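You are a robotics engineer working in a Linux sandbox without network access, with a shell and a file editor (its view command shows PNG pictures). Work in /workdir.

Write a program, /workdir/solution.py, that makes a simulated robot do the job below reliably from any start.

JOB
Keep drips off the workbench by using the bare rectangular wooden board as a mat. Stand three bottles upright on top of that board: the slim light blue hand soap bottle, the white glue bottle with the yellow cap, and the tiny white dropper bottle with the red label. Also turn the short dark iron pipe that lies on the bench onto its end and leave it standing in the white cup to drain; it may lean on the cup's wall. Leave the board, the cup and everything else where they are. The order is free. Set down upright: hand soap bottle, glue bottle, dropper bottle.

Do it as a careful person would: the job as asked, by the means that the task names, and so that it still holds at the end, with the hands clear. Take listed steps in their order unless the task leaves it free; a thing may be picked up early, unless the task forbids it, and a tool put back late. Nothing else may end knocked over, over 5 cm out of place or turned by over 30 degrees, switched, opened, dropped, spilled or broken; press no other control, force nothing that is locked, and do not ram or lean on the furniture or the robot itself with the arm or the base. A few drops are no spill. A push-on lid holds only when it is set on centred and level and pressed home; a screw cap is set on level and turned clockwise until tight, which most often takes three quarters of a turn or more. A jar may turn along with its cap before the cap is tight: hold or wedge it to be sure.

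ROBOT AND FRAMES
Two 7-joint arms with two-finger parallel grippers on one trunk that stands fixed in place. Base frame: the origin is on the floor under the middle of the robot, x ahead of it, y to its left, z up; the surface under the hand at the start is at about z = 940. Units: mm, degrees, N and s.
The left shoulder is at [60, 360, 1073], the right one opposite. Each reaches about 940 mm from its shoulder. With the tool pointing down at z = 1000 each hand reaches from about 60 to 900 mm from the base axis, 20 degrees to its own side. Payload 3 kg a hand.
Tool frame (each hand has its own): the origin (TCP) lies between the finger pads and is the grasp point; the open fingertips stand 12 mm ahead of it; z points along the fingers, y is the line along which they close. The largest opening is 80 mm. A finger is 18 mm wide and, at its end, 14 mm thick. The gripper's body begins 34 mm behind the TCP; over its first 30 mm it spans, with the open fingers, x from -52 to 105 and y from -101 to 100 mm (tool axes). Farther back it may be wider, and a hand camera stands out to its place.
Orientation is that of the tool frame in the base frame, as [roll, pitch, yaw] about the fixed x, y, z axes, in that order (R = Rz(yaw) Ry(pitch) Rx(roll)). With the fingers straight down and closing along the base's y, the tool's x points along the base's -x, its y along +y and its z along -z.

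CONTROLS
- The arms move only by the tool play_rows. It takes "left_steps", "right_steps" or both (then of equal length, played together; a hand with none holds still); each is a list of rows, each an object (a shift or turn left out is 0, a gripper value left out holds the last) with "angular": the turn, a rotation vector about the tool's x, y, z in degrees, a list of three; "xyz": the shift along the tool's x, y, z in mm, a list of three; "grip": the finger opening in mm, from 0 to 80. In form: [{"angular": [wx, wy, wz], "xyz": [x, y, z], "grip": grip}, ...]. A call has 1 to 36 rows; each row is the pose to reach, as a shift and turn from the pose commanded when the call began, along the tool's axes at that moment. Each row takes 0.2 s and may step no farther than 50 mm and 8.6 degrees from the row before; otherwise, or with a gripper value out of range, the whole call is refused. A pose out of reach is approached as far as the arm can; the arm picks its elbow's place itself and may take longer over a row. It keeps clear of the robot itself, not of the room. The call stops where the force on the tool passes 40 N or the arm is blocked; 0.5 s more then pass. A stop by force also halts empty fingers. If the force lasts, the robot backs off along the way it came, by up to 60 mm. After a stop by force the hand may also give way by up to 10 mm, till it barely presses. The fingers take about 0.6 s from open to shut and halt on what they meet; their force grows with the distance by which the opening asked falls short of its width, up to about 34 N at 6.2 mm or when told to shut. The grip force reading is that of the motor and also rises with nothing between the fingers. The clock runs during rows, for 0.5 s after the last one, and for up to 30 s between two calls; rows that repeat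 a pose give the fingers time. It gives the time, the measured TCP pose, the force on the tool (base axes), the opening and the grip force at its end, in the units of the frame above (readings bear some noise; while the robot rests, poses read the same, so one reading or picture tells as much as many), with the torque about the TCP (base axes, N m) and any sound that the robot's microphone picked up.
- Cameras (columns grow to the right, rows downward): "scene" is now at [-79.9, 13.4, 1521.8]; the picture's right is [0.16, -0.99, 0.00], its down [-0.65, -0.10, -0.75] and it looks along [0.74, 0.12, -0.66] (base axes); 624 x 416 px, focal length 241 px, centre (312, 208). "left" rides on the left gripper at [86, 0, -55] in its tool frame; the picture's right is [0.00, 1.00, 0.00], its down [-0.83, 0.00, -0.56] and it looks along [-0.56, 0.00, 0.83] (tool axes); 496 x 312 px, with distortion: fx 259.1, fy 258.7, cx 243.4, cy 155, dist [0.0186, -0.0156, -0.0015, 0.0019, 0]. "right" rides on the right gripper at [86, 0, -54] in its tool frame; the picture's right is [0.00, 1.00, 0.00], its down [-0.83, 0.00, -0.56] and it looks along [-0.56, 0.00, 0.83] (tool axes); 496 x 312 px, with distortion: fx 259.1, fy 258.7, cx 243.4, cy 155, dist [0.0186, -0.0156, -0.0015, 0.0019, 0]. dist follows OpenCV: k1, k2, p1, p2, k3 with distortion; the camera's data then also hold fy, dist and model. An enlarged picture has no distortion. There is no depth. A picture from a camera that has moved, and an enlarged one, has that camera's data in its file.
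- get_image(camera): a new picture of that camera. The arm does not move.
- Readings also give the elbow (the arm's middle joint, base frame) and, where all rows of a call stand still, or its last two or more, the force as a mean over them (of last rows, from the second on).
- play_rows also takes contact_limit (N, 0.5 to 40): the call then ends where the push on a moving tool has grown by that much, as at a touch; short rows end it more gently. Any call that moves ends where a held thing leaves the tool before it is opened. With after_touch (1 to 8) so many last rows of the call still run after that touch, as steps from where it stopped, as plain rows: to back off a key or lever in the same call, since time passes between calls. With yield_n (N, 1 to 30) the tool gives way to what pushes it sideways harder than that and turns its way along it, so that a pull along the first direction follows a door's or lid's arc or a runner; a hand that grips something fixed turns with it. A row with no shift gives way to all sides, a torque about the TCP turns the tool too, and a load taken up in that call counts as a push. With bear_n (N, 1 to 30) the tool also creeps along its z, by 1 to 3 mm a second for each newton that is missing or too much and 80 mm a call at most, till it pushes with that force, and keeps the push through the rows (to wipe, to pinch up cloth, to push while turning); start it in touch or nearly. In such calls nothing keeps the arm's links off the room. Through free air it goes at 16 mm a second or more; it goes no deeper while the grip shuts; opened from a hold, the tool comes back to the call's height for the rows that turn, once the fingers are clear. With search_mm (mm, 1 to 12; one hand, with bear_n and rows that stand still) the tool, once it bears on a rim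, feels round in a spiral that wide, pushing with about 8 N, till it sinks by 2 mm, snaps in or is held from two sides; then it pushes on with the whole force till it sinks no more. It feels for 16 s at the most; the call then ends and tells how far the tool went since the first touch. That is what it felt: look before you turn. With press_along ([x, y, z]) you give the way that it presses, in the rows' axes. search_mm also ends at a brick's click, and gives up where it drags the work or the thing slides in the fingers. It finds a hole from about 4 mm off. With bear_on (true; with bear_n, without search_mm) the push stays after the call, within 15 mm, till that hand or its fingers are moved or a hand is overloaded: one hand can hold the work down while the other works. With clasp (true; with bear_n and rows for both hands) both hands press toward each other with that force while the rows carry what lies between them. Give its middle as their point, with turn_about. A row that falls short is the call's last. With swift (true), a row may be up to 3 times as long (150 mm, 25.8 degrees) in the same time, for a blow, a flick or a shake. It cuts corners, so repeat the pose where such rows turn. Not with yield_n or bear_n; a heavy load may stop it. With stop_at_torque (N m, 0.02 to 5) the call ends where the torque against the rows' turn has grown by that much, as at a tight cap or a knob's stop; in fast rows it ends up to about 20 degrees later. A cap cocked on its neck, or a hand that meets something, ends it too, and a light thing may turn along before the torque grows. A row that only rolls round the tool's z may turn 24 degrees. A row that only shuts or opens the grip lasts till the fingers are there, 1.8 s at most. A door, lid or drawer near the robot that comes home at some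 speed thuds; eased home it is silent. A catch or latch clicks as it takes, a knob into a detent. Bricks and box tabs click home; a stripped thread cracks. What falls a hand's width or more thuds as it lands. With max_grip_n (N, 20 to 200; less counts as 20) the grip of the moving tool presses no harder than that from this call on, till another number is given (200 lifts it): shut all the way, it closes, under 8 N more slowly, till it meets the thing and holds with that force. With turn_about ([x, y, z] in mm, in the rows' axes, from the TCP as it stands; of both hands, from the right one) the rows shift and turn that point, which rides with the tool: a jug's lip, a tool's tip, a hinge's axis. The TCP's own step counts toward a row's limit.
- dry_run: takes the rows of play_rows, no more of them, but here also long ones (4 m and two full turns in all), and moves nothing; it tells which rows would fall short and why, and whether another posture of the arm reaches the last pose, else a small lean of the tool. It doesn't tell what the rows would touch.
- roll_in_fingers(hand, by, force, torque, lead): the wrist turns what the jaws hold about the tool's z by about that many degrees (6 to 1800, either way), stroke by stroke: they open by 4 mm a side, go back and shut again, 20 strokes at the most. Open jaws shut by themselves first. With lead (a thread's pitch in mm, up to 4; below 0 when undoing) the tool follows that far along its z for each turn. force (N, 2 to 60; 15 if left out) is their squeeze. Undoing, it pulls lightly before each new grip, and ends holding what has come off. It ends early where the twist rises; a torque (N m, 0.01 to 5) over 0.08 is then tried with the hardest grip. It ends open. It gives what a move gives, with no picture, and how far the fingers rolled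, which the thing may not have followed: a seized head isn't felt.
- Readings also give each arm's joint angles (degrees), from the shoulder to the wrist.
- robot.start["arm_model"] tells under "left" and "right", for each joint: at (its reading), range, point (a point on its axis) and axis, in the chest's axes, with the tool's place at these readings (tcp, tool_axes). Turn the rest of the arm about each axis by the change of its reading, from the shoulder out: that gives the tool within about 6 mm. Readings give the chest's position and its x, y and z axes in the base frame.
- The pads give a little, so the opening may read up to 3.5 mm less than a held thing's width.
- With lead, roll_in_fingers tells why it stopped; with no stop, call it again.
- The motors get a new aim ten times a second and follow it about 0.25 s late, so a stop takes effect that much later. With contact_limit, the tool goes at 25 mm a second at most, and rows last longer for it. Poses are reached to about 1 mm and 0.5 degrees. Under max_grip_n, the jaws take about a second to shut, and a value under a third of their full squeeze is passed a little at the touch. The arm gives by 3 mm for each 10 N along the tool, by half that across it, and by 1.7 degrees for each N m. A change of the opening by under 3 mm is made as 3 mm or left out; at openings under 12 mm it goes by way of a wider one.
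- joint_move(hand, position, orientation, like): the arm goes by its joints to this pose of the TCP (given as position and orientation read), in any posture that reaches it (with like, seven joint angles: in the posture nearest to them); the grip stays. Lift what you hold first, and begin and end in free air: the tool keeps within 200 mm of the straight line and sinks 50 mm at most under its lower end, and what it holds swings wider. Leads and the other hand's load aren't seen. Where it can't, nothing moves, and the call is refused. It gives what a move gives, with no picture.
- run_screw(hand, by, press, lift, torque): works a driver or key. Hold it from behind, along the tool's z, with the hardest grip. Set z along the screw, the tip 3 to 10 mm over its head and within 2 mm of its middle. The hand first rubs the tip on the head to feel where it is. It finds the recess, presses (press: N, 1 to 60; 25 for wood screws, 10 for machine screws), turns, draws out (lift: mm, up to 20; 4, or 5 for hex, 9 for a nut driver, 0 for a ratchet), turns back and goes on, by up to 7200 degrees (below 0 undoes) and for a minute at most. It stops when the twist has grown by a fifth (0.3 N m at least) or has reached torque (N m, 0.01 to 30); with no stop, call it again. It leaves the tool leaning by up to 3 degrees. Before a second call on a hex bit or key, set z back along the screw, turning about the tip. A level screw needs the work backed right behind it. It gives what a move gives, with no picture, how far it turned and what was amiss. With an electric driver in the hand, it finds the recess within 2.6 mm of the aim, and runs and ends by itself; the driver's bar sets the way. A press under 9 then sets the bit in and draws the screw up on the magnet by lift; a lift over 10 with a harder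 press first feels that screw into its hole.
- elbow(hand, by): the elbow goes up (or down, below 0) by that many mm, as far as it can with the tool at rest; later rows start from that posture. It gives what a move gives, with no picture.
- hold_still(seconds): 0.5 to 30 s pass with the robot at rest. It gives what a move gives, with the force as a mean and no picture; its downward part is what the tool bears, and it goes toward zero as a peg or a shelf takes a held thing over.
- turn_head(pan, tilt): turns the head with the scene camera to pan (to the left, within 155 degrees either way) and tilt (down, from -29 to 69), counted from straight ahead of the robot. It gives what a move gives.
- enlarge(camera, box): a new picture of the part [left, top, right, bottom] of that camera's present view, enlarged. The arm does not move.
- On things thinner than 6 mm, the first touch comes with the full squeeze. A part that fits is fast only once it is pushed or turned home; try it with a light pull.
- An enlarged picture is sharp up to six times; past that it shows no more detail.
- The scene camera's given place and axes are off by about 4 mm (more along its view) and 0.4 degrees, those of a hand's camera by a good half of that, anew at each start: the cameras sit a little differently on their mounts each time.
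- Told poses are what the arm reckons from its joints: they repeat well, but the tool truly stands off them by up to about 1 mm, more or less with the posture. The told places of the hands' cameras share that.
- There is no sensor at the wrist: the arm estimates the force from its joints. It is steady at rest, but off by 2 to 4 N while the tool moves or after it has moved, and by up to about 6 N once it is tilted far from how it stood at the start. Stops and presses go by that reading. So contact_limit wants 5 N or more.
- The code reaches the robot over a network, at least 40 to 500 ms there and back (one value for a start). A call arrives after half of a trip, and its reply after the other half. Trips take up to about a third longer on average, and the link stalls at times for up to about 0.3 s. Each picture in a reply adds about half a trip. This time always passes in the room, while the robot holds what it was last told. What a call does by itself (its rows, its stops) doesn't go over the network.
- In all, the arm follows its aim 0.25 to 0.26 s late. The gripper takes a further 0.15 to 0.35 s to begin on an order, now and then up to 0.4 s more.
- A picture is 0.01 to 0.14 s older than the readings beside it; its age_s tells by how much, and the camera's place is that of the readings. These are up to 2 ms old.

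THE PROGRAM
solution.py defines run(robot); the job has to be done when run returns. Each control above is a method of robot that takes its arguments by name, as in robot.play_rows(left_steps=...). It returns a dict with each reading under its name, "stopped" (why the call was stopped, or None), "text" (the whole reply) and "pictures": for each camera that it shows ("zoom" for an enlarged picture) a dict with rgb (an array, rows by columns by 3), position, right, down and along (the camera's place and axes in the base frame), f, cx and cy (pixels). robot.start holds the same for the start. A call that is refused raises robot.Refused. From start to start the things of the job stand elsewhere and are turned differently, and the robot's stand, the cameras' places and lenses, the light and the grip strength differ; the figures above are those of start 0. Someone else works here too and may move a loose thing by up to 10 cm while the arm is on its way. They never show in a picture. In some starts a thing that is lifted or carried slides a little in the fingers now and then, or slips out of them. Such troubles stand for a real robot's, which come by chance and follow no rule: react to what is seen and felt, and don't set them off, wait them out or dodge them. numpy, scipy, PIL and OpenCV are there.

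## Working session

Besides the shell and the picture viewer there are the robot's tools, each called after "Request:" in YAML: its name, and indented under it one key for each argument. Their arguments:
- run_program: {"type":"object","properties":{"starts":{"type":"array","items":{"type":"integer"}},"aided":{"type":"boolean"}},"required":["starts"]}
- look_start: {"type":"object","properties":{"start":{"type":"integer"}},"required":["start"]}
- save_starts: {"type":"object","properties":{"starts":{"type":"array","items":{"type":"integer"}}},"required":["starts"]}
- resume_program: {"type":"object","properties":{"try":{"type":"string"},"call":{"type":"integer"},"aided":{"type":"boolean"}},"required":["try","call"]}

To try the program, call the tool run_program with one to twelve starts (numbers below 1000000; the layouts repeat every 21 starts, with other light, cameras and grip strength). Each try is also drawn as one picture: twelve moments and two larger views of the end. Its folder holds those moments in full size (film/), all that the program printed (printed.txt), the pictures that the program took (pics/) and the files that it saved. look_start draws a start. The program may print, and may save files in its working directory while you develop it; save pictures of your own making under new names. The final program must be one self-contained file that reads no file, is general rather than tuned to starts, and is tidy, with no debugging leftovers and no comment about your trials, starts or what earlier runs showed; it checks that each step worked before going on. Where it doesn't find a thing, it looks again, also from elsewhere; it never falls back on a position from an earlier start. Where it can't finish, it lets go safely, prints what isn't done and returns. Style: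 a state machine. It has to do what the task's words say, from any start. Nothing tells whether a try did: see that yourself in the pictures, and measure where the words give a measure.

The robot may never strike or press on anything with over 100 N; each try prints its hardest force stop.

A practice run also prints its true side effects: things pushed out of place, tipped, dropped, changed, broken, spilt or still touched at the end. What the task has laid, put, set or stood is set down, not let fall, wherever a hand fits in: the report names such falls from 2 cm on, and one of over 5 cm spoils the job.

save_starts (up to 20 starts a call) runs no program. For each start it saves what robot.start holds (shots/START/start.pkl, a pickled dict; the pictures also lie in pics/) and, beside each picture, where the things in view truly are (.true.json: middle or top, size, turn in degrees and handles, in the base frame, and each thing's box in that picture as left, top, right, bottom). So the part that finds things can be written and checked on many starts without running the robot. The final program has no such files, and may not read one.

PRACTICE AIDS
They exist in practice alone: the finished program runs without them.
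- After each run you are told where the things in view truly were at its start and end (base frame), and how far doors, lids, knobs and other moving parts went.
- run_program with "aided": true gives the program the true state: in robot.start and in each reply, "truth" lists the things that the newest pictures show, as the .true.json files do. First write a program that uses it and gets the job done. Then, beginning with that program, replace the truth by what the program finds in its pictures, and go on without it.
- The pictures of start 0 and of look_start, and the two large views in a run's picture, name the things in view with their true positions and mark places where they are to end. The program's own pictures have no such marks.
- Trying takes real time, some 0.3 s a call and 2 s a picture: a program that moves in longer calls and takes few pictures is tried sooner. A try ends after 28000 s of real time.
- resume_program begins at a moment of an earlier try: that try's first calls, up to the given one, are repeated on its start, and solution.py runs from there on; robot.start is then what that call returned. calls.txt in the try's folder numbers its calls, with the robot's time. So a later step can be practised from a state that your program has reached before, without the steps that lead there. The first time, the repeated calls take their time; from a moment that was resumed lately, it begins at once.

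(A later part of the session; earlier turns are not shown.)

```bash
cd /workdir; ls -la . src dev runs; cat src/a_core.py
```

```text
.:
total 44
drwxr-xr-x  8 agent agent 4096 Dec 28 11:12 .
drwxr-xr-x 22 root  root  4096 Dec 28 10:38 ..
drwxr-xr-x  2 agent agent 4096 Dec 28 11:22 dev
drwxr-xr-x  2 agent agent 4096 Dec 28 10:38 pics
drwxr-xr-x  9 agent agent 4096 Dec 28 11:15 runs
drwxr-xr-x 42 agent agent 4096 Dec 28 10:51 shots
-rw-r--r--  1 agent agent 5001 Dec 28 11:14 solution.py
drwxr-xr-x  2 agent agent 4096 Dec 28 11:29 src
drwxr-xr-x  3 agent agent 4096 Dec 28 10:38 start0

dev:
total 2732
drwxr-xr-x 2 agent agent    4096 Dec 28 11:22 .
drwxr-xr-x 8 agent agent    4096 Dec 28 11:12 ..
-rw-r--r-- 1 agent agent    1326 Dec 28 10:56 base.py
-rw-r--r-- 1 agent agent     837 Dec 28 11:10 edge.py
-rw-r--r-- 1 agent agent    1511 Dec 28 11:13 fuse0.py
-rw-r--r-- 1 agent agent    1533 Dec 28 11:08 geo.py
-rw-r--r-- 1 agent agent 1518976 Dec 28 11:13 m1.png
-rw-r--r-- 1 agent agent 1228556 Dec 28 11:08 m2.png
-rw-r--r-- 1 agent agent     615 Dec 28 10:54 mont.py
-rw-r--r-- 1 agent agent    1047 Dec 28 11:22 offline.py
-rw-r--r-- 1 agent agent    1680 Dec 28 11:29 plantest.py
-rw-r--r-- 1 agent agent    4436 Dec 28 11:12 stereo0.py
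-rw-r--r-- 1 agent agent    1097 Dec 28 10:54 summ.py

runs:
total 36
drwxr-xr-x 9 agent agent 4096 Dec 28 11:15 .
drwxr-xr-x 8 agent agent 4096 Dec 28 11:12 ..
drwxr-xr-x 4 agent agent 4096 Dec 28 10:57 003_start0
drwxr-xr-x 4 agent agent 4096 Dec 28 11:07 004_start0
drwxr-xr-x 4 agent agent 4096 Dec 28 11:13 005_start0
drwxr-xr-x 4 agent agent 4096 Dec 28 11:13 005_start1
drwxr-xr-x 4 agent agent 4096 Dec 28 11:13 005_start12
drwxr-xr-x 4 agent agent 4096 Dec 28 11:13 005_start4
drwxr-xr-x 4 agent agent 4096 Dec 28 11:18 006_start0

src:
total 48
drwxr-xr-x 2 agent agent  4096 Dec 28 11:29 .
drwxr-xr-x 8 agent agent  4096 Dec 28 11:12 ..
-rw-r--r-- 1 agent agent 11059 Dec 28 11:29 a_core.py
-rw-r--r-- 1 agent agent  8304 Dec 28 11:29 b_stereo.py
-rw-r--r-- 1 agent agent 16376 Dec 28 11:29 d_plan.py
"""Stands three bottles on the wooden board and the iron pipe in the cup.

Units are mm, degrees and N, in the robot's base frame. A tool pose is the
vector (x, y, z, yaw, tilt): the jaws always close along a level line, and
tilt turns the fingers about that line, away from the hand camera.
"""
import copy
import functools
import itertools
from dataclasses import dataclass, field

import cv2
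import numpy as np
from scipy import ndimage
from scipy.optimize import minimize
from scipy.spatial.transform import Rotation

BENCH_Z = 940.0
UP = np.array([0.0, 0.0, 1.0])
HANDS = ("left", "right")
SIDE = {"left": 1, "right": -1}
OTHER = {"left": "right", "right": "left"}


# ------------------------------------------------------------------ geometry

def unit(v):
    return v / np.maximum(np.linalg.norm(v, axis=-1, keepdims=True), 1e-9)


def heading(yaw):
    a = np.radians(yaw)
    return np.stack([np.cos(a), np.sin(a), np.zeros_like(a)], -1)


def azimuth(v):
    return np.degrees(np.arctan2(v[..., 1], v[..., 0]))


def grid(*axes):
    """All combinations of the values, one a row."""
    return np.stack(np.meshgrid(*axes, indexing="ij"), -1).reshape(-1, len(axes)).astype(float)


def tool_axes(poses):
    ahead = heading(poses[..., 3])
    tilt = np.radians(poses[..., 4:5])
    x = -ahead * np.cos(tilt) - UP * np.sin(tilt)
    z = ahead * np.sin(tilt) - UP * np.cos(tilt)
    return np.stack([x, np.cross(z, x), z], -1)


def to_base(poses, points):
    return poses[..., None, :3] + points @ np.swapaxes(tool_axes(poses), -1, -2)


def shifted(poses, by):
    out = np.array(poses, float)
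    out[..., :3] += by
    return out


def backed(poses, distance):
    """The poses drawn back along the fingers."""
    return shifted(poses, -distance * tool_axes(poses)[..., 2])


def sampled(path, step, turn):
    """Poses along the path, at most step mm and turn degrees apart."""
    out = [path[0]]
    for a, b in zip(path, path[1:]):
        d = b - a
        n = int(np.ceil(max(np.linalg.norm(d[:3]) / step, np.linalg.norm(d[3:]) / turn, 1)))
        out += [a + d * k / n for k in range(1, n + 1)]
    return np.array(out)


def box_points(x, y, z, step=12.0):
    """Points on the faces of a box given by its three ranges."""
    ranges = np.sort(np.array([x, y, z], float))
    points = grid(*[np.linspace(lo, hi, int(np.ceil((hi - lo) / step)) + 1) for lo, hi in ranges])
    return points[((points == ranges[:, 0]) | (points == ranges[:, 1])).any(1)]


# -------------------------------------------------------------------- things

@dataclass(frozen=True)
class Shape:
    """A body of revolution: its radius and its colours from the foot up."""
    name: str
    heights: tuple
    radii: tuple
    bands: tuple
    hollow: bool = False

    @property
    def length(self):
        return self.heights[-1]

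    @property
    def radius(self):
        return max(self.radii)

    def radius_at(self, height):
        return np.interp(height, self.heights, self.radii)


SOAP = Shape("hand soap bottle", (0, 130, 169, 170, 190), (17, 17, 6.3, 7.5, 7.5),
             ((3, 22, "blue"), (27, 41, "white"), (47, 162, "blue"), (173, 188, "white")))
GLUE = Shape("glue bottle", (0, 112, 149, 150, 170), (18, 18, 6.5, 8.3, 8.3),
             ((3, 18, "white"), (23, 35, "grey"), (42, 144, "white"), (153, 168, "yellow")))
DROPPER = Shape("dropper bottle", (0, 60, 79, 80, 90), (12, 12, 4.5, 5.3, 5.3),
                ((12, 18, "red"), (24, 74, "white"), (83, 89, "black")))
PIPE = Shape("iron pipe", (0, 100), (12.6, 12.6), ((4, 96, "black"),))
CUP = Shape("cup", (0, 95), (37, 45), ((10, 90, "white"),), hollow=True)
BOTTLES = (DROPPER, GLUE, SOAP)
CUP_FLOOR = 4.0


@dataclass
class Thing:
    """A shape at a place: the middle of its foot and the way to its top."""
    shape: Shape
    foot: np.ndarray
    axis: np.ndarray = field(default_factory=UP.copy)

    @property
    def upright(self):
        return self.axis[2] > 0.9

    @property
    def middle(self):
        return self.at(self.shape.length / 2)

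    def at(self, height):
        return self.foot + np.multiply.outer(height, self.axis)

    def reversed(self):
        return Thing(self.shape, self.at(self.shape.length), -self.axis)

    def turned(self, degrees):
        """The thing turned about the vertical through its middle."""
        axis = Rotation.from_euler("z", degrees, degrees=True).apply(self.axis)
        return Thing(self.shape, self.middle - axis * self.shape.length / 2, axis)

    def in_tool(self, pose):
        axes = tool_axes(pose)
        return Thing(self.shape, (self.foot - pose[:3]) @ axes, self.axis @ axes)

    def in_base(self, pose):
        axes = tool_axes(pose)
        return Thing(self.shape, pose[:3] + axes @ self.foot, axes @ self.axis)

    def points(self, below=0.0):
        """Points on the surface, with the foot drawn out by below."""
        a = unit(np.cross(self.axis, [0.6, 0.8, 0.1]))
        ring = heading(np.arange(0, 360, 45.0))[:, :2] @ np.array([a, np.cross(self.axis, a)])
        heights = np.linspace(-below, self.shape.length, int(self.shape.length / 12) + 2)
        radii = self.shape.radius_at(heights)
        return (self.at(heights)[:, None] + radii[:, None, None] * ring).reshape(-1, 3)

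    def distance(self, points):
        offset = points - self.foot
        height = offset @ self.axis
        radial = np.sqrt(np.maximum(np.einsum("...i,...i", offset, offset) - height ** 2, 0))
        sideways = radial - self.shape.radius_at(height)
        if self.shape.hollow:
            sideways = np.abs(sideways + 1) - 1
        endways = np.maximum(-height, height - self.shape.length)
        return np.hypot(np.maximum(sideways, 0), np.maximum(endways, 0))


@dataclass
class Board:
    centre: np.ndarray
    yaw: float
    HALF = np.array([100.0, 70.0])
    TOP = BENCH_Z + 38.0

    @property
    def axes(self):
        return heading(np.array([self.yaw, self.yaw + 90.0]))[:, :2]

    @property
    def middle(self):
        return np.append(self.centre, self.TOP)

    def on_top(self, local):
        xy = self.centre + local @ self.axes
        return np.concatenate([xy, np.full(xy.shape[:-1] + (1,), self.TOP)], -1)

    def inset(self, points):
        """How far the points lie within the outline, seen from above."""
        return (self.HALF - np.abs((points[..., :2] - self.centre) @ self.axes.T)).min(-1)

    def distance(self, points):
        return np.hypot(np.maximum(-self.inset(points), 0), np.maximum(points[..., 2] - self.TOP, 0))


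# ------------------------------------------------------------ the robot's body

HAND_BOXES = (
    ((-20, 20), (-102, 102), (-110, -34)),
    ((-52, -30), (-17, 17), (-82, -45)),
    ((74, 107), (-15, 15), (-82, -49)),
    ((28, 74), (-8, 8), (-94, -72)),
    ((-20, 20), (-104, 88), (-145, -110)),
)
HAND_POINTS = np.concatenate([box_points(*box, step=14.0) for box in HAND_BOXES])


# A finger from its tip back: z, half its width, and its inner and outer faces from the pad.
FINGER = ((12, 9, 0, 13), (3, 9, 0, 14), (-6, 9, 0, 14), (-14, 10, 11, 20), (-23, 11, 16, 26), (-34, 11, 12, 26))


def finger_points(opening, side):
    return np.array([(x, side * (opening / 2 + y), z) for z, half, inner, outer in FINGER
                     for x in (-half, 0, half) for y in (inner, outer)], float)


def hand_points(opening):
    return np.concatenate([HAND_POINTS, finger_points(opening, 1), finger_points(opening, -1)])


def turn_matrices(axis, degrees):
    k = np.cross(np.eye(3), axis)
    a = np.radians(degrees)[:, None, None]
    return np.eye(3) + np.sin(a) * k + (1 - np.cos(a)) * (k @ k)


class ArmModel:
    """Kinematics of one arm: how easy a pose is, and where the links then are."""

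    def __init__(self, hand, start):
        model = start["arm_model"][hand]
        chest = np.array(start["chest position"], float)
        self.side = SIDE[hand]
        self.rest = np.array(model["at"], float)
        self.limits = np.array(model["range"], float)
        self.points = np.array(model["point"], float) + chest
        self.axes = unit(np.array(model["axis"], float))
        self.tcp = np.array(model["tcp"], float) + chest
        self.tool = np.array(model["tool_axes"], float).T
        self.shoulder = self.points[0]

    def forward(self, joints):
        rotation = np.tile(np.eye(3), (len(joints), 1, 1))
        shift = np.zeros((len(joints), 3))
        points, axes = [], []
        for point, axis, change in zip(self.points, self.axes, (joints - self.rest).T):
            points.append(rotation @ point + shift)
            axes.append(rotation @ axis)
            rotation = rotation @ turn_matrices(axis, change)
            shift = points[-1] - rotation @ point
        return rotation @ self.tcp + shift, rotation @ self.tool, np.stack(points, 1), np.stack(axes, 1)

    def solve(self, poses):
        """Joint angles near the resting posture, and what they miss the poses by."""
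        goal_axes = tool_axes(poses)
        swing = azimuth(poses[:, :3] - self.shoulder) - azimuth(self.tcp - self.shoulder)
        joints = np.tile(self.rest, (len(poses), 1))
        joints[:, 0] += swing * self.axes[0, 2]
        joints[:, 6] += (poses[:, 3] - swing) * self.axes[6, 2]
        for _ in range(30):
            tcp, axes, joint_points, joint_axes = self.forward(joints)
            turn = Rotation.from_matrix(goal_axes @ np.swapaxes(axes, 1, 2)).as_rotvec()
            error = np.concatenate([(poses[:, :3] - tcp) / 300, turn], 1)
            jacobian = np.concatenate([np.cross(joint_axes, tcp[:, None] - joint_points) / 300, joint_axes], 2)
            normal = np.swapaxes(jacobian, 1, 2) @ jacobian + 0.002 * np.eye(6)
            step = np.degrees((jacobian @ np.linalg.solve(normal, error[..., None]))[..., 0])
            step /= np.maximum(np.abs(step).max(1, keepdims=True) / 15, 1)
            joints = np.clip(joints + step, self.limits[:, 0], self.limits[:, 1])
        return joints, 300 * np.linalg.norm(error, axis=1)

    def strain(self, joints, miss):
        """A cost that grows toward the joints' limits and the stretched arm."""
        spare = np.minimum(joints - self.limits[:, 0], self.limits[:, 1] - joints)
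        cost = (np.maximum(1 - spare / 20, 0) ** 2).sum(1) * 6 + np.maximum(1 - (joints[:, 3] - 25) / 25, 0) ** 2 * 2
        cost += ((joints[:, [2, 4]] / 90) ** 2).sum(1)
        return np.where(miss < 3, cost, np.inf)

    def links(self, joints):
        """Balls (centres, radii) that cover the arm from the shoulder to the flange."""
        tcp, axes, points, _ = self.forward(joints)
        elbow, wrist = points[:, 3], points[:, 4]
        balls = [(tcp - back * axes[..., 2], radius) for back, radius in ((135, 48), (175, 50), (215, 55), (250, 48))]
        balls += [(wrist + share * (elbow - wrist), 72) for share in np.linspace(0, 1, 6)]
        balls += [(elbow + share * (self.shoulder - elbow), 75) for share in (0.33, 0.67)]
        return np.stack([centre for centre, _ in balls], 1), np.array([radius for _, radius in balls], float)
```

```bash
cd /workdir; cat src/b_stereo.py
```

```text
# ------------------------------------------------------- pictures and heights

CELL = 4.0
LEVELS = 75


class View:
    """An undistorted picture with its camera's place, and where the robot hides the scene."""

    def __init__(self, camera, picture):
        self.camera = camera
        self.rgb = picture["rgb"]
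        self.size = self.rgb.shape[1::-1]
        lens = np.array([[picture["f"], 0, picture["cx"] - 0.5],
                         [0, picture.get("fy", picture["f"]), picture["cy"] - 0.5], [0, 0, 1]])
        if picture.get("dist") is not None:
            maps = cv2.initUndistortRectifyMap(lens, np.array(picture["dist"], float), None, lens, self.size, cv2.CV_32FC1)
            self.rgb = cv2.remap(self.rgb, *maps, cv2.INTER_CUBIC, borderMode=cv2.BORDER_REPLICATE)
        self.focal = picture["f"]
        self.place = np.array(picture["position"], float)
        self.matrix = lens @ np.array([picture["right"], picture["down"], picture["along"]], float)
        self.open = np.ones(self.rgb.shape[:2], np.uint8)
        self.surface = None

    def project(self, points):
        """Pixels and depths of the points."""
        q = (points - self.place) @ self.matrix.T
        return q[..., :2] / np.maximum(q[..., 2:], 1.0), q[..., 2]

    def level(self, z):
        """The homography from (x, y) at height z into the picture."""
        return self.matrix @ np.array([[1, 0, -self.place[0]], [0, 1, -self.place[1]], [0, 0, z - self.place[2]]])

    def outline(self, points, pad):
        """The mask of the points' hull, grown by pad pixels."""
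        mask = np.zeros_like(self.open)
        pixels, depth = self.project(points)
        if (depth > 10).sum() > 2:
            hull = cv2.convexHull(np.rint(pixels[depth > 10]).astype(np.int32))
            cv2.fillConvexPoly(mask, hull, 1)
            cv2.polylines(mask, [hull], True, 1, 2 * pad + 1)
        return mask > 0

    def hide(self, points, pad=5):
        self.open[self.outline(points, pad)] = 0


def match_features(view):
    """Texture, lightness and hue as bytes; hidden pixels are zero."""
    rgb = cv2.GaussianBlur(view.rgb.astype(np.float32), (0, 0), 0.7) + 10
    light = np.log(rgb.mean(-1))
    detail = light - cv2.GaussianBlur(light, (0, 0), 2.5)
    detail /= np.sqrt(cv2.GaussianBlur(detail ** 2, (0, 0), 3) + 0.015 ** 2)
    red, green, blue = np.moveaxis(cv2.GaussianBlur(np.log(rgb), (0, 0), 0.7), -1, 0)
    light -= np.median(light[view.open > 0])
    features = np.clip(128 + np.dstack([22 * detail, 50 * light, 200 * (red - green), 160 * (green - blue)]), 30, 255)
    return features.astype(np.uint8) * view.open[..., None]


def smoothed_costs(costs, light, step=10, jump=90):
    """Semi-global matching along rows and columns; jumps are cheap at edges."""
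    total = np.zeros(costs.shape, np.int16)
    for order in ((0, 1, 2), (1, 0, 2)):
        lines, shades = np.ascontiguousarray(costs.transpose(order)), light.transpose(order[:2])
        summed = np.zeros(lines.shape, np.int16)
        for way in (1, -1):
            previous, shade = np.zeros(lines.shape[1:], np.int16), shades[::way][0]
            for i in range(len(lines))[::way]:
                penalty = (2 * step + jump / (1 + np.abs(shades[i] - shade) / 2.5)).astype(np.int16)
                best, beside = np.minimum(previous, penalty[:, None]), previous + step
                np.minimum(best[:, 1:], beside[:, :-1], out=best[:, 1:])
                np.minimum(best[:, :-1], beside[:, 1:], out=best[:, :-1])
                best += lines[i]
                summed[i] += best
                previous, shade = best - best.min(1, keepdims=True), shades[i]
        total += summed.transpose(order)
    return total


def sweep(view, neighbours, features):
    """The height of the surface seen at each pixel, or zero where no match is found."""
    low, high = 1 / (view.place[2] - BENCH_Z + 20), 1 / (view.place[2] - BENCH_Z - 280)
    heights = view.place[2] - 1 / (low + (high - low) * np.linspace(0, 1, 96) ** 1.5)
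    own = features[view]
    cap, channels = np.full_like(own, 25), np.ones((1, 4), np.float32)
    costs = []
    for z in heights:
        best = second = np.full_like(view.open, 45)
        for other in neighbours:
            warp = other.level(z) @ np.linalg.inv(view.level(z))
            seen = cv2.warpPerspective(features[other], warp, view.size, flags=cv2.INTER_LINEAR | cv2.WARP_INVERSE_MAP)
            cost = cv2.transform(cv2.min(cv2.absdiff(seen, own), cap), channels)
            cost[seen[..., 0] < 25] = 45
            cost = cv2.blur(cost, (3, 3))
            best, second = cv2.min(best, cost), cv2.min(second, cv2.max(best, cost))
        costs.append(cv2.addWeighted(best, 0.5, second, 0.5, 0) * view.open)
    costs = np.ascontiguousarray(np.moveaxis(np.array(costs), 0, -1))
    total = smoothed_costs(costs, own[..., 1].astype(np.float32))
    index = total.argmin(-1).clip(1, len(heights) - 2)[..., None]
    below, at, above = (np.take_along_axis(total, index + k, -1)[..., 0].astype(np.float32) for k in (-1, 0, 1))
    exact = index[..., 0] + np.clip((below - above) / (2 * np.maximum(below + above - 2 * at, 1)), -1, 1)
    matched = cv2.blur(np.take_along_axis(costs, index, -1)[..., 0], (5, 5)) <= 32
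    return (np.interp(exact, np.arange(len(heights)), heights) * matched * view.open).astype(np.float32)


def measure_surfaces(views):
    """Gives each view of one camera its surface heights, levelled on the bench."""
    features = {view: match_features(view) for view in views}
    for view in views:
        nearest = sorted(views, key=lambda other: np.linalg.norm(other.place - view.place))
        view.surface = sweep(view, nearest[1:5], features)
    error = np.median(np.concatenate([v.surface[np.abs(v.surface - BENCH_Z) < 10] for v in views])) - BENCH_Z
    for view in views:
        view.surface[view.surface > 0] -= error


@dataclass
class HeightMap:
    origin: np.ndarray
    heights: np.ndarray

    def cells(self, points):
        index = np.rint((points[..., :2] - self.origin) / CELL).astype(int)
        index = np.clip(index, 0, np.array(self.heights.shape) - 1)
        return index[..., 0], index[..., 1]

    def places(self):
        return self.origin + CELL * np.moveaxis(np.indices(self.heights.shape), 0, -1)

    def sample(self, view, image, z):
        """What the image shows of each cell at height z."""
        to_xy = np.array([[0, CELL, self.origin[0]], [CELL, 0, self.origin[1]], [0, 0, 1]])
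        return cv2.warpPerspective(image, view.level(z) @ to_xy, self.heights.shape[::-1],
                                   flags=cv2.INTER_NEAREST | cv2.WARP_INVERSE_MAP)

    def fuse(self, views, leave_out=()):
        """Sets each column to the height that best parts the votes for solid and for empty."""
        votes = np.zeros((LEVELS + 1,) + self.heights.shape, np.float32)
        for view in views:
            surface = view.surface.copy()
            for thing in leave_out:
                surface[view.outline(thing.points(), 4)] = 0
            for level in range(LEVELS):
                z = BENCH_Z + CELL * (level + 0.5)
                seen = self.sample(view, surface, z)
                votes[level + 1] += np.select([seen == 0, seen < z - 2, seen < z + 14], [0, -1, 1], 0.08)
        self.heights = (BENCH_Z + CELL * np.cumsum(votes, 0).argmax(0)).astype(np.float32)

    def bench_cells(self, views):
        """The cells in which several views saw the bare bench."""
        return sum(np.abs(self.sample(view, view.surface, BENCH_Z) - BENCH_Z) < 6 for view in views) >= 3


def rough_front(view):
    """Where the band of bare wood begins, seen by the head camera."""
    xs, ys = np.arange(0, 1100, 5.0), np.arange(-300, 300, 5.0)
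    pixels, _ = view.project(grid(xs, ys, [BENCH_Z]).reshape(len(xs), len(ys), 3))
    rgb = cv2.remap(cv2.GaussianBlur(view.rgb, (0, 0), 1), pixels.astype(np.float32), None, cv2.INTER_LINEAR) + 4.0
    warm, yellow = np.log(rgb[..., 0] / rgb[..., 1]), np.log(rgb[..., 1] / rgb[..., 2])
    wood = (warm > 0) & (warm < 0.42) & (yellow > 0.12) & (yellow < 0.75) & (rgb.max(-1) > 50)
    summed = np.r_[0, np.cumsum(wood.mean(1))]
    i = np.arange(20, len(xs) - 30)
    return xs[i[np.argmax((summed[i + 30] - summed[i]) / 30 - (summed[i] - summed[i - 20]) / 20)]]
```

```bash
cd /workdir; cat src/d_plan.py; cat dev/plantest.py; cat dev/offline.py
```

```text
# ------------------------------------------------------------------ planning

FAR = 100.0
MIN_CLEARANCE = 4.0
APPROACH = 70.0
SLIDE_ALLOWANCE = 20.0
DETOUR = {"end": 2.0, "open": 12.0}


class World:
    """What is known of the bench: the job's things, and all else as a height map."""

    def __init__(self, clutter, front, board, things):
        self.clutter, self.front, self.board, self.things = clutter, front, board, things
        self.distances = self.distance_field(clutter.heights)

    def keeping(self, shapes):
        """The same world with only these of the job's things in it."""
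        world = copy.copy(self)
        world.things = {shape: thing for shape, thing in self.things.items() if shape in shapes}
        return world

    @staticmethod
    def distance_field(heights):
        reach = int(FAR / CELL)
        squares = np.full((LEVELS + reach,) + heights.shape, FAR ** 2, np.float32)
        for level in range(LEVELS):
            empty = (heights < BENCH_Z + CELL * max(level, 3)).astype(np.uint8)
            flat = np.minimum(cv2.distanceTransform(empty, cv2.DIST_L2, 5), reach) * np.float32(CELL)
            rise = (CELL * np.arange(reach, dtype=np.float32))[:, None, None]
            np.minimum(squares[level:level + reach], flat ** 2 + rise ** 2, out=squares[level:level + reach])
        return np.sqrt(squares)

    def clearance(self, points, without=()):
        """Distance from each point to the nearest thing that it must not touch."""
        level = np.clip(np.rint((points[..., 2] - BENCH_Z) / CELL).astype(int), 0, len(self.distances) - 1)
        gap = self.distances[(level,) + self.clutter.cells(points)]
        # High above the back of the bench nothing has been surveyed.
        gap = np.minimum(gap, np.maximum(self.front + 450 - points[..., 0], BENCH_Z + 230 - points[..., 2]))
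        if "bench" not in without:
            gap = np.minimum(gap, 5 * (points[..., 2] - BENCH_Z))
        if "board" not in without:
            gap = np.minimum(gap, 2 * self.board.distance(points))
        for shape, thing in self.things.items():
            if shape not in without:
                gap = np.minimum(gap, thing.distance(points))
        return gap


def risk(clearance):
    """The cost of passing this close to something."""
    return np.where(clearance < MIN_CLEARANCE, np.inf, 20 * np.exp(-np.maximum(clearance, 0) / 9))


@dataclass
class Grasp:
    hand: str
    pose: np.ndarray
    held: Thing
    opening: float
    cost: float

    @property
    def slant(self):
        """The tool's tilt at which the held thing stands upright."""
        return np.degrees(np.arctan2(-self.held.axis[0], -self.held.axis[2]))

    def poses_for(self, spots, yaws, lying=False):
        """Tool poses that stand the held thing on the spots, or lay it there as it lay."""
        poses = np.column_stack([spots, yaws, np.full(len(spots), self.pose[4] if lying else self.slant)])
        if lying:
            return shifted(poses, self.held.shape.radius * UP - tool_axes(poses) @ self.held.middle)
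        return shifted(poses, -tool_axes(poses) @ self.held.foot)


@dataclass
class SetDown:
    pose: np.ndarray
    rise: float
    opening: float
    cost: float


@dataclass
class Move:
    """A grasp and a set-down: on the "board", in the "cup", on its "end" on the bench, or lying in the "open"."""
    grasp: Grasp
    goal: str
    down: SetDown
    cost: float


class Planner:
    """Chooses grasps, set-down poses and paths that keep clear of the world."""

    def __init__(self, world, arms, reserved=()):
        self.world, self.arms, self.reserved = world, arms, reserved
        self.free_spots = functools.cache(self.free_spots)

    @staticmethod
    def yaws(hand, step=15.0):
        return SIDE[hand] * np.arange(-255.0, 106.0, step)

    def link_gap(self, hand, joints, without):
        centres, radii = self.arms[hand].links(joints)
        over_bench = np.where(centres[..., 0] > self.world.front - radii, centres[..., 2] - BENCH_Z, FAR)
        return (np.minimum(self.world.clearance(centres, without + ("bench", "board")), over_bench) - radii).min(1)

    def arm_cost(self, hand, poses, without):
        arm = self.arms[hand]
        cost = np.full(len(poses), np.inf)
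        flange = poses[:, :3] - 207 * tool_axes(poses)[..., 2]
        near = np.linalg.norm(flange - arm.shoulder, axis=1) < 810
        if near.any():
            joints, miss = arm.solve(poses[near])
            cost[near] = arm.strain(joints, miss) + risk(self.link_gap(hand, joints, without))
        return cost

    def visit_cost(self, hand, poses, opening, rise, without):
        """The cost of coming to each pose along the fingers, and of rising from it."""
        points = hand_points(opening)
        stations = [poses, shifted(poses, rise * UP), backed(poses, APPROACH),
                    shifted(poses, rise / 2 * UP), backed(poses, APPROACH / 2)]
        arm, gap = self.arm_cost(hand, poses, without), np.full(len(poses), FAR)
        for station in stations:
            alive = np.isfinite(arm) & (gap >= MIN_CLEARANCE)
            gap[alive] = np.minimum(gap[alive], self.world.clearance(to_base(station[alive], points), without).min(1))
        for station in stations[1:3]:
            alive = np.isfinite(arm) & (gap >= MIN_CLEARANCE)
            arm[alive] = np.maximum(arm[alive], self.arm_cost(hand, station[alive], without))
        return arm + risk(gap)

    def upright_grasps(self, hand, thing, fine):
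        """Poses that take an upright thing near its top, and how poor a hold each is."""
        if thing.shape is PIPE:
            depths, tilts = (11,), np.arange(-20, 21, 10)
        else:
            depths, tilts = ((23, 16, 10), np.arange(-80, 81, 5)) if fine else ((23,), np.arange(-60, 61, 10))
        depth, short, yaw, tilt = grid(depths, (0, 4) if fine else (0,), self.yaws(hand, 7.5 if fine else 15), tilts).T
        poses = np.column_stack([thing.at(thing.shape.length - depth), yaw, tilt])
        poses = shifted(poses, -(short * np.sign(tilt))[:, None] * heading(yaw))
        return poses, (tilt / 35) ** 2 + (max(depths) - depth) / 5 + short

    def lying_grasps(self, hand, thing, keep_lying):
        """Poses that take a lying thing across, and how poor a hold each is."""
        shape = thing.shape
        if keep_lying:
            heights = shape.length * np.array([0.3, 0.5, 0.7])
        else:
            heights = (70, 85) if shape is PIPE else shape.heights[1] - np.array([12, 24])
        turns = azimuth(thing.axis) + 180.0 * np.arange(-2, 3)
        height, yaw, tilt = grid(heights, turns[np.abs(SIDE[hand] * turns + 75) <= 195], np.arange(-45, 46, 5)).T
        poses = np.column_stack([thing.at(height), yaw, tilt])
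        fingertip = 12 * np.cos(np.radians(tilt)) + 9 * np.abs(np.sin(np.radians(tilt)))
        poses[:, 2] += np.maximum(1, fingertip + 2.5 - shape.radius)
        cost = np.abs(height - shape.length / 2) / 40
        if keep_lying:
            return poses, cost + (tilt / 45) ** 2
        slant = np.abs(tilt + np.where(heading(yaw) @ thing.axis > 0, 90, -90))
        cost += (slant / 50) ** 4 / (1 if shape is PIPE else 4)
        return poses[slant < 91], cost[slant < 91]

    def grasps(self, hand, thing, fine, keep_lying):
        """All clear grasps of the thing, the best first."""
        shape, found = thing.shape, []
        if thing.upright:
            variants = [(thing, 0)]
        elif keep_lying:
            variants = [(thing.turned(skew), abs(skew)) for skew in ((-24, -12, 0, 12, 24) if fine else (0,))]
        else:
            variants = [(thing, 0)] + [(thing.reversed(), 0)] * (shape is PIPE)
        for variant, skew in variants:
            poses, cost = self.upright_grasps(hand, thing, fine) if thing.upright else self.lying_grasps(hand, variant, keep_lying)
            width = 2 * (min(shape.radius, 13) if thing.upright else shape.radius)
            opening = width + (14 if fine else 24) + skew / 2
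            cost = cost + skew / 6 + self.visit_cost(hand, poses, opening, 90, (shape,))
            poses, cost = poses[np.isfinite(cost)], cost[np.isfinite(cost)]
            cost += risk(1.5 * variant.distance(to_base(poses, HAND_POINTS)).min(1)) / 4
            found += [Grasp(hand, pose, variant.in_tool(pose), opening, c) for pose, c in zip(poses, cost) if np.isfinite(c)]
        return sorted(found, key=lambda grasp: grasp.cost)

    def rated(self, grasp, spots, cost, rise, lying=False, opening=None):
        """The clear ways to set the held thing down at the spots, the best first."""
        shape, yaws = grasp.held.shape, self.yaws(grasp.hand)
        opening = opening or grasp.opening
        poses = grasp.poses_for(np.repeat(spots, len(yaws), 0), np.tile(yaws, len(spots)), lying)
        cost = np.repeat(cost, len(yaws)) + self.visit_cost(grasp.hand, poses, opening, rise, (shape,))
        cost += risk(self.world.clearance(to_base(poses, grasp.held.points()), (shape, "bench", "board")).min(1))
        cost += np.abs(poses[:, 3] - grasp.pose[3]) / 200
        return [SetDown(poses[i], rise, opening, cost[i]) for i in np.argsort(cost) if np.isfinite(cost[i])]

    def on_board(self, grasp):
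        shape = grasp.held.shape
        spots = self.world.board.on_top(grid((-60, 0, 60), (-31, 31)))
        # Corners leave the most room, and a short bottle is easier to reach in front of tall ones.
        cost = np.array([0, 0, 1, 1, 0, 0]) + (1 if shape is DROPPER else -1) * (spots[:, 0] - spots[:, 0].mean()) / 80
        cost += 1 - SIDE[grasp.hand] * (spots[:, 1] - spots[:, 1].mean()) / 100
        for thing in self.world.things.values():
            if thing.shape is not shape:
                cost += risk(thing.distance(spots + 10 * UP) - 20)
        for centres, radii in self.reserved:
            gap = np.array([(Thing(shape, spot).distance(centres) - radii).min() for spot in spots])
            cost += risk(np.maximum(gap, MIN_CLEARANCE))
        return self.rated(grasp, spots, cost, 60)

    def in_cup(self, grasp):
        floor = self.world.things[CUP].at(CUP_FLOOR)
        return self.rated(grasp, floor[None], np.zeros(1), CUP.length + 35, opening=2 * PIPE.radius + 7)

    def free_spots(self, taker, shape):
        """Open places on the bench, and the cost for the taker of reaching down to each."""
        xy = grid(self.world.front + np.arange(70, 330, 40), np.arange(-480, 481, 40))
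        spots = np.column_stack([xy, np.full(len(xy), BENCH_Z)])
        room = np.minimum(self.world.clearance(spots + 10 * UP, (shape, "bench", "board")), -self.world.board.inset(spots))
        spots, room = spots[room > 45], room[room > 45]
        options = grid(np.arange(len(spots)), SIDE[taker] * np.array([30, -15, -60]), (0, 10))
        poses = np.column_stack([spots[options[:, 0].astype(int)] + 89 * UP, options[:, 1:]])
        cost = self.visit_cost(taker, poses, 50, 90, (shape,)) + poses[:, 4] / 10
        return spots, cost.reshape(len(spots), 6).min(1) + risk(room / 3)

    def on_bench(self, grasp, taker, lying):
        """Set-downs at an open place where the taker can get the thing."""
        spots, cost = self.free_spots(taker, grasp.held.shape)
        cost = cost + np.linalg.norm(spots - grasp.pose[:3], axis=1) / 200
        if lying:
            cost += risk(self.world.clearance(spots + 50 * UP, (grasp.held.shape, "bench", "board")) / 6)
        best = [i for i in np.argsort(cost)[:14] if np.isfinite(cost[i])]
        return self.rated(grasp, spots[best], cost[best], 50, lying) if best else []

    def set_downs(self, grasp, goal):
        if goal == "board":
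            return self.on_board(grasp)
        if goal == "cup":
            return self.in_cup(grasp)
        if goal == "open":
            return self.on_bench(grasp, grasp.hand, True)
        return self.on_bench(grasp, self.hands_for(self.world.things[CUP])[0], False)

    @staticmethod
    def hands_for(thing):
        return sorted(HANDS, key=lambda hand: -SIDE[hand] * thing.middle[1])

    def moves_to(self, hand, thing, goal):
        found = []
        for fine in (False, True):
            downs = {}
            for grasp in self.grasps(hand, thing, fine, goal == "open"):
                kind = (round(grasp.slant), round(float(grasp.held.foot @ grasp.held.axis) / 10))
                if kind not in downs and len(downs) < 16 and all(grasp.cost < move.cost + 2 for move in found):
                    downs[kind] = self.set_downs(grasp, goal)[:1]
                found += [Move(grasp, goal, down, grasp.cost + down.cost + DETOUR.get(goal, 0)) for down in downs.get(kind, [])]
            if any(move.grasp.cost < 10 for move in found):
                break
        return found

    def moves(self, shape):
        """The ways to bring the thing a step nearer to where it belongs, the best first."""
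        thing, found = self.world.things[shape], []
        hands = self.hands_for(thing)
        if shape is not PIPE:
            options = [(hand, "board") for hand in hands] + [(hand, "open") for hand in hands if not thing.upright]
        elif thing.upright:
            options = [(hand, goal) for goal in ("cup", "end") for hand in self.hands_for(self.world.things[CUP])]
        else:
            options = [(hand, goal) for hand in hands for goal in ("end", "open")]
        for hand, goal in options:
            found += self.moves_to(hand, thing, goal)
            if any(move.cost < 18 for move in found):
                break
        return sorted(found, key=lambda move: move.cost)

    def room_taken(self, grasp):
        """Balls (centres, radii) that the arm and hand fill at the grasp."""
        arm = self.arms[grasp.hand]
        centres, radii = arm.links(arm.solve(grasp.pose[None])[0])
        hand = to_base(np.array([grasp.pose, backed(grasp.pose, APPROACH)]), HAND_POINTS).reshape(-1, 3)
        return np.concatenate([centres[0], hand]), np.r_[radii, np.zeros(len(hand))]

    def route(self, hand, start, goal, opening, load=None, without=()):
        """Paths from start to goal that go up, across and down, the best first."""
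        points = hand_points(opening)
        options = []
        across = goal[:3] - start[:3]
        aside = unit(np.cross(across, UP))
        floor = max(start[2], goal[2])
        bends = [np.zeros(3), 70 * aside, -70 * aside, np.array([-150.0, 0, 0])]
        for rise, bend in itertools.product((0, 25, 50, 75, 100, 130, 165, 200, 250, 300), bends):
            if rise and floor + rise > BENCH_Z + 430:
                continue
            level = [np.r_[pose[:2], floor + rise, pose[3:]] for pose in (start, (start + goal) / 2, goal)]
            level[1] = shifted(level[1], bend)
            poses = sampled(level, 15, 8)
            gap = self.world.clearance(to_base(poses, points), without).min(1)
            if load is not None:
                hanging = to_base(poses, load.points())
                lowered = np.concatenate([hanging, hanging - SLIDE_ALLOWANCE * UP], 1)
                gap = np.minimum(gap, self.world.clearance(lowered, without).min(1))
            cost = risk(gap.min()) + 2 * risk(gap).mean() + rise / 60 + np.linalg.norm(bend) / 100
            if np.isfinite(cost):
                options.append((float(cost), [start] + level + [goal]))
        options = sorted(options, key=lambda option: option[0])[:12]
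        rated = [(cost + self.arm_cost(hand, sampled(path[1:-1], 60, 25), without).max(), path) for cost, path in options]
        return [path for cost, path in sorted(rated, key=lambda option: option[0]) if np.isfinite(cost)]


def next_moves(world, arms, shapes):
    """The moves of all the shapes, led by those of the one that the others hinder least."""
    ideal = {shape: Planner(world.keeping((shape, CUP)), arms).moves(shape)[:1] for shape in shapes}
    rooms = {shape: Planner(world, arms).room_taken(best[0].grasp) for shape, best in ideal.items() if best}
    ranked = []
    for shape in rooms:
        moves = Planner(world, arms, [room for other, room in rooms.items() if other is not shape]).moves(shape)
        if moves:
            hindrance = moves[0].cost - ideal[shape][0].cost
            if hindrance < 4:
                yield moves
            else:
                ranked.append((hindrance, moves))
    yield from (moves for _, moves in sorted(ranked, key=lambda entry: entry[0]))


import sys; sys.path.insert(0,'dev')
from offline import *
import cv2
S=load('src/a_core.py','src/b_stereo.py','src/d_plan.py')
OFF={0:(0,0),4:(50,0),5:(100,0),6:(50,0),9:(100,-100),11:(100,0),12:(-300,0),16:(50,0),17:(100,-100),19:(-100,0),20:(100,-100)}
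BOX=[((801,-36),(70,285),85),((920,180),(140,300),235),((814,-514),(100,230),210),((801,-194),(60,22),85),((865,-238),(56,56),190),((920,-306),(70,70),220),((803,-313),(45,55),22),((890,453),(70,85),170),((780,530),(40,40),170),((760,571),(52,52),180),((880,550),(76,92),300),((670,470),(130,130),60),((1060,-60),(120,200),140),((1010,-476),(200,200),280)]
def world(s):
    dx,dy=OFF.get(s,(50,-50)); o=np.array([380.+dx,-700]); H=np.full((170,340),940.,'f4'); M=S.HeightMap(o,H); P=M.places()
    for c,z,h in BOX:
        m=(np.abs(P-np.array(c)-[dx,dy])<=np.array(z)/2+3).all(-1); H[m]=np.maximum(H[m],940+h)
    b,th=things_of(S,truth_of(s))
    return S.World(M,508+dx,b,th)
if __name__=='__main__':
  for s in map(int,sys.argv[1:]):
    st=pickle.load(open(f'shots/{s}/start.pkl','rb')); W=world(s); P=S.Planner(W,{h:S.ArmModel(h,st) for h in S.HANDS})
    t=time.time(); out=f'{s}:'
    todo=[S.DROPPER,S.GLUE,S.SOAP,S.PIPE]; n=0
    while todo and n<8:
        n+=1
        M=next(S.next_moves(W,P.arms,todo),None)
        if M is None: out+=' STUCK '+str([x.name for x in todo]); break
        m=M[0]; g,d=m.grasp,m.down; sh=g.held.shape
        out+=f' {sh.name[:4]}>{m.goal} {g.hand[0]} {g.cost:.0f}+{d.cost:.0f} y{g.pose[3]:.0f} t{g.pose[4]:.0f}>{d.pose[4]:.0f}|'
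        W.things[sh]=g.held.in_base(d.pose)
        if m.goal in('board','cup'): todo.remove(sh)
    print(out,f'{time.time()-t:.0f}s',flush=True)
import sys,pickle,json,time,os
sys.path.insert(0,'dev')
import numpy as np
NAMES={'hand cleaner bottle':'SOAP','wood glue bottle':'GLUE','water test dropper bottle':'DROPPER','iron pipe nipple':'PIPE','mixing cup':'CUP'}
def load(*files):
    import types
    m=types.ModuleType('sol'); sys.modules['sol']=m
    exec(compile(''.join(open(f).read() for f in files),'sol','exec'),m.__dict__); return m
def truth_of(s):
    T={}
    for c in ['scene','left','right']:
        for t in json.load(open(f'shots/{s}/pics/000_{c}.true.json'))['things']: T[t['name']]=t
    return T
def things_of(S,T):
    th={}
    for n,k in NAMES.items():
        if n not in T: continue
        t=T[n]; sh=getattr(S,k); c=np.array(t['centre'],float)
        if k=='PIPE' and t['foot_top_z'][1]-t['foot_top_z'][0]<40:
            a=S.heading(t['yaw']); th[sh]=S.Thing(sh,np.r_[c[:2],t['foot_top_z'][0]+12.6]-50*a,a)
        else: th[sh]=S.Thing(sh,np.r_[c[:2],t['foot_top_z'][0]])
    b=T['sample board']
    return S.Board(np.array(b['centre'][:2],float),b['yaw']),th
```

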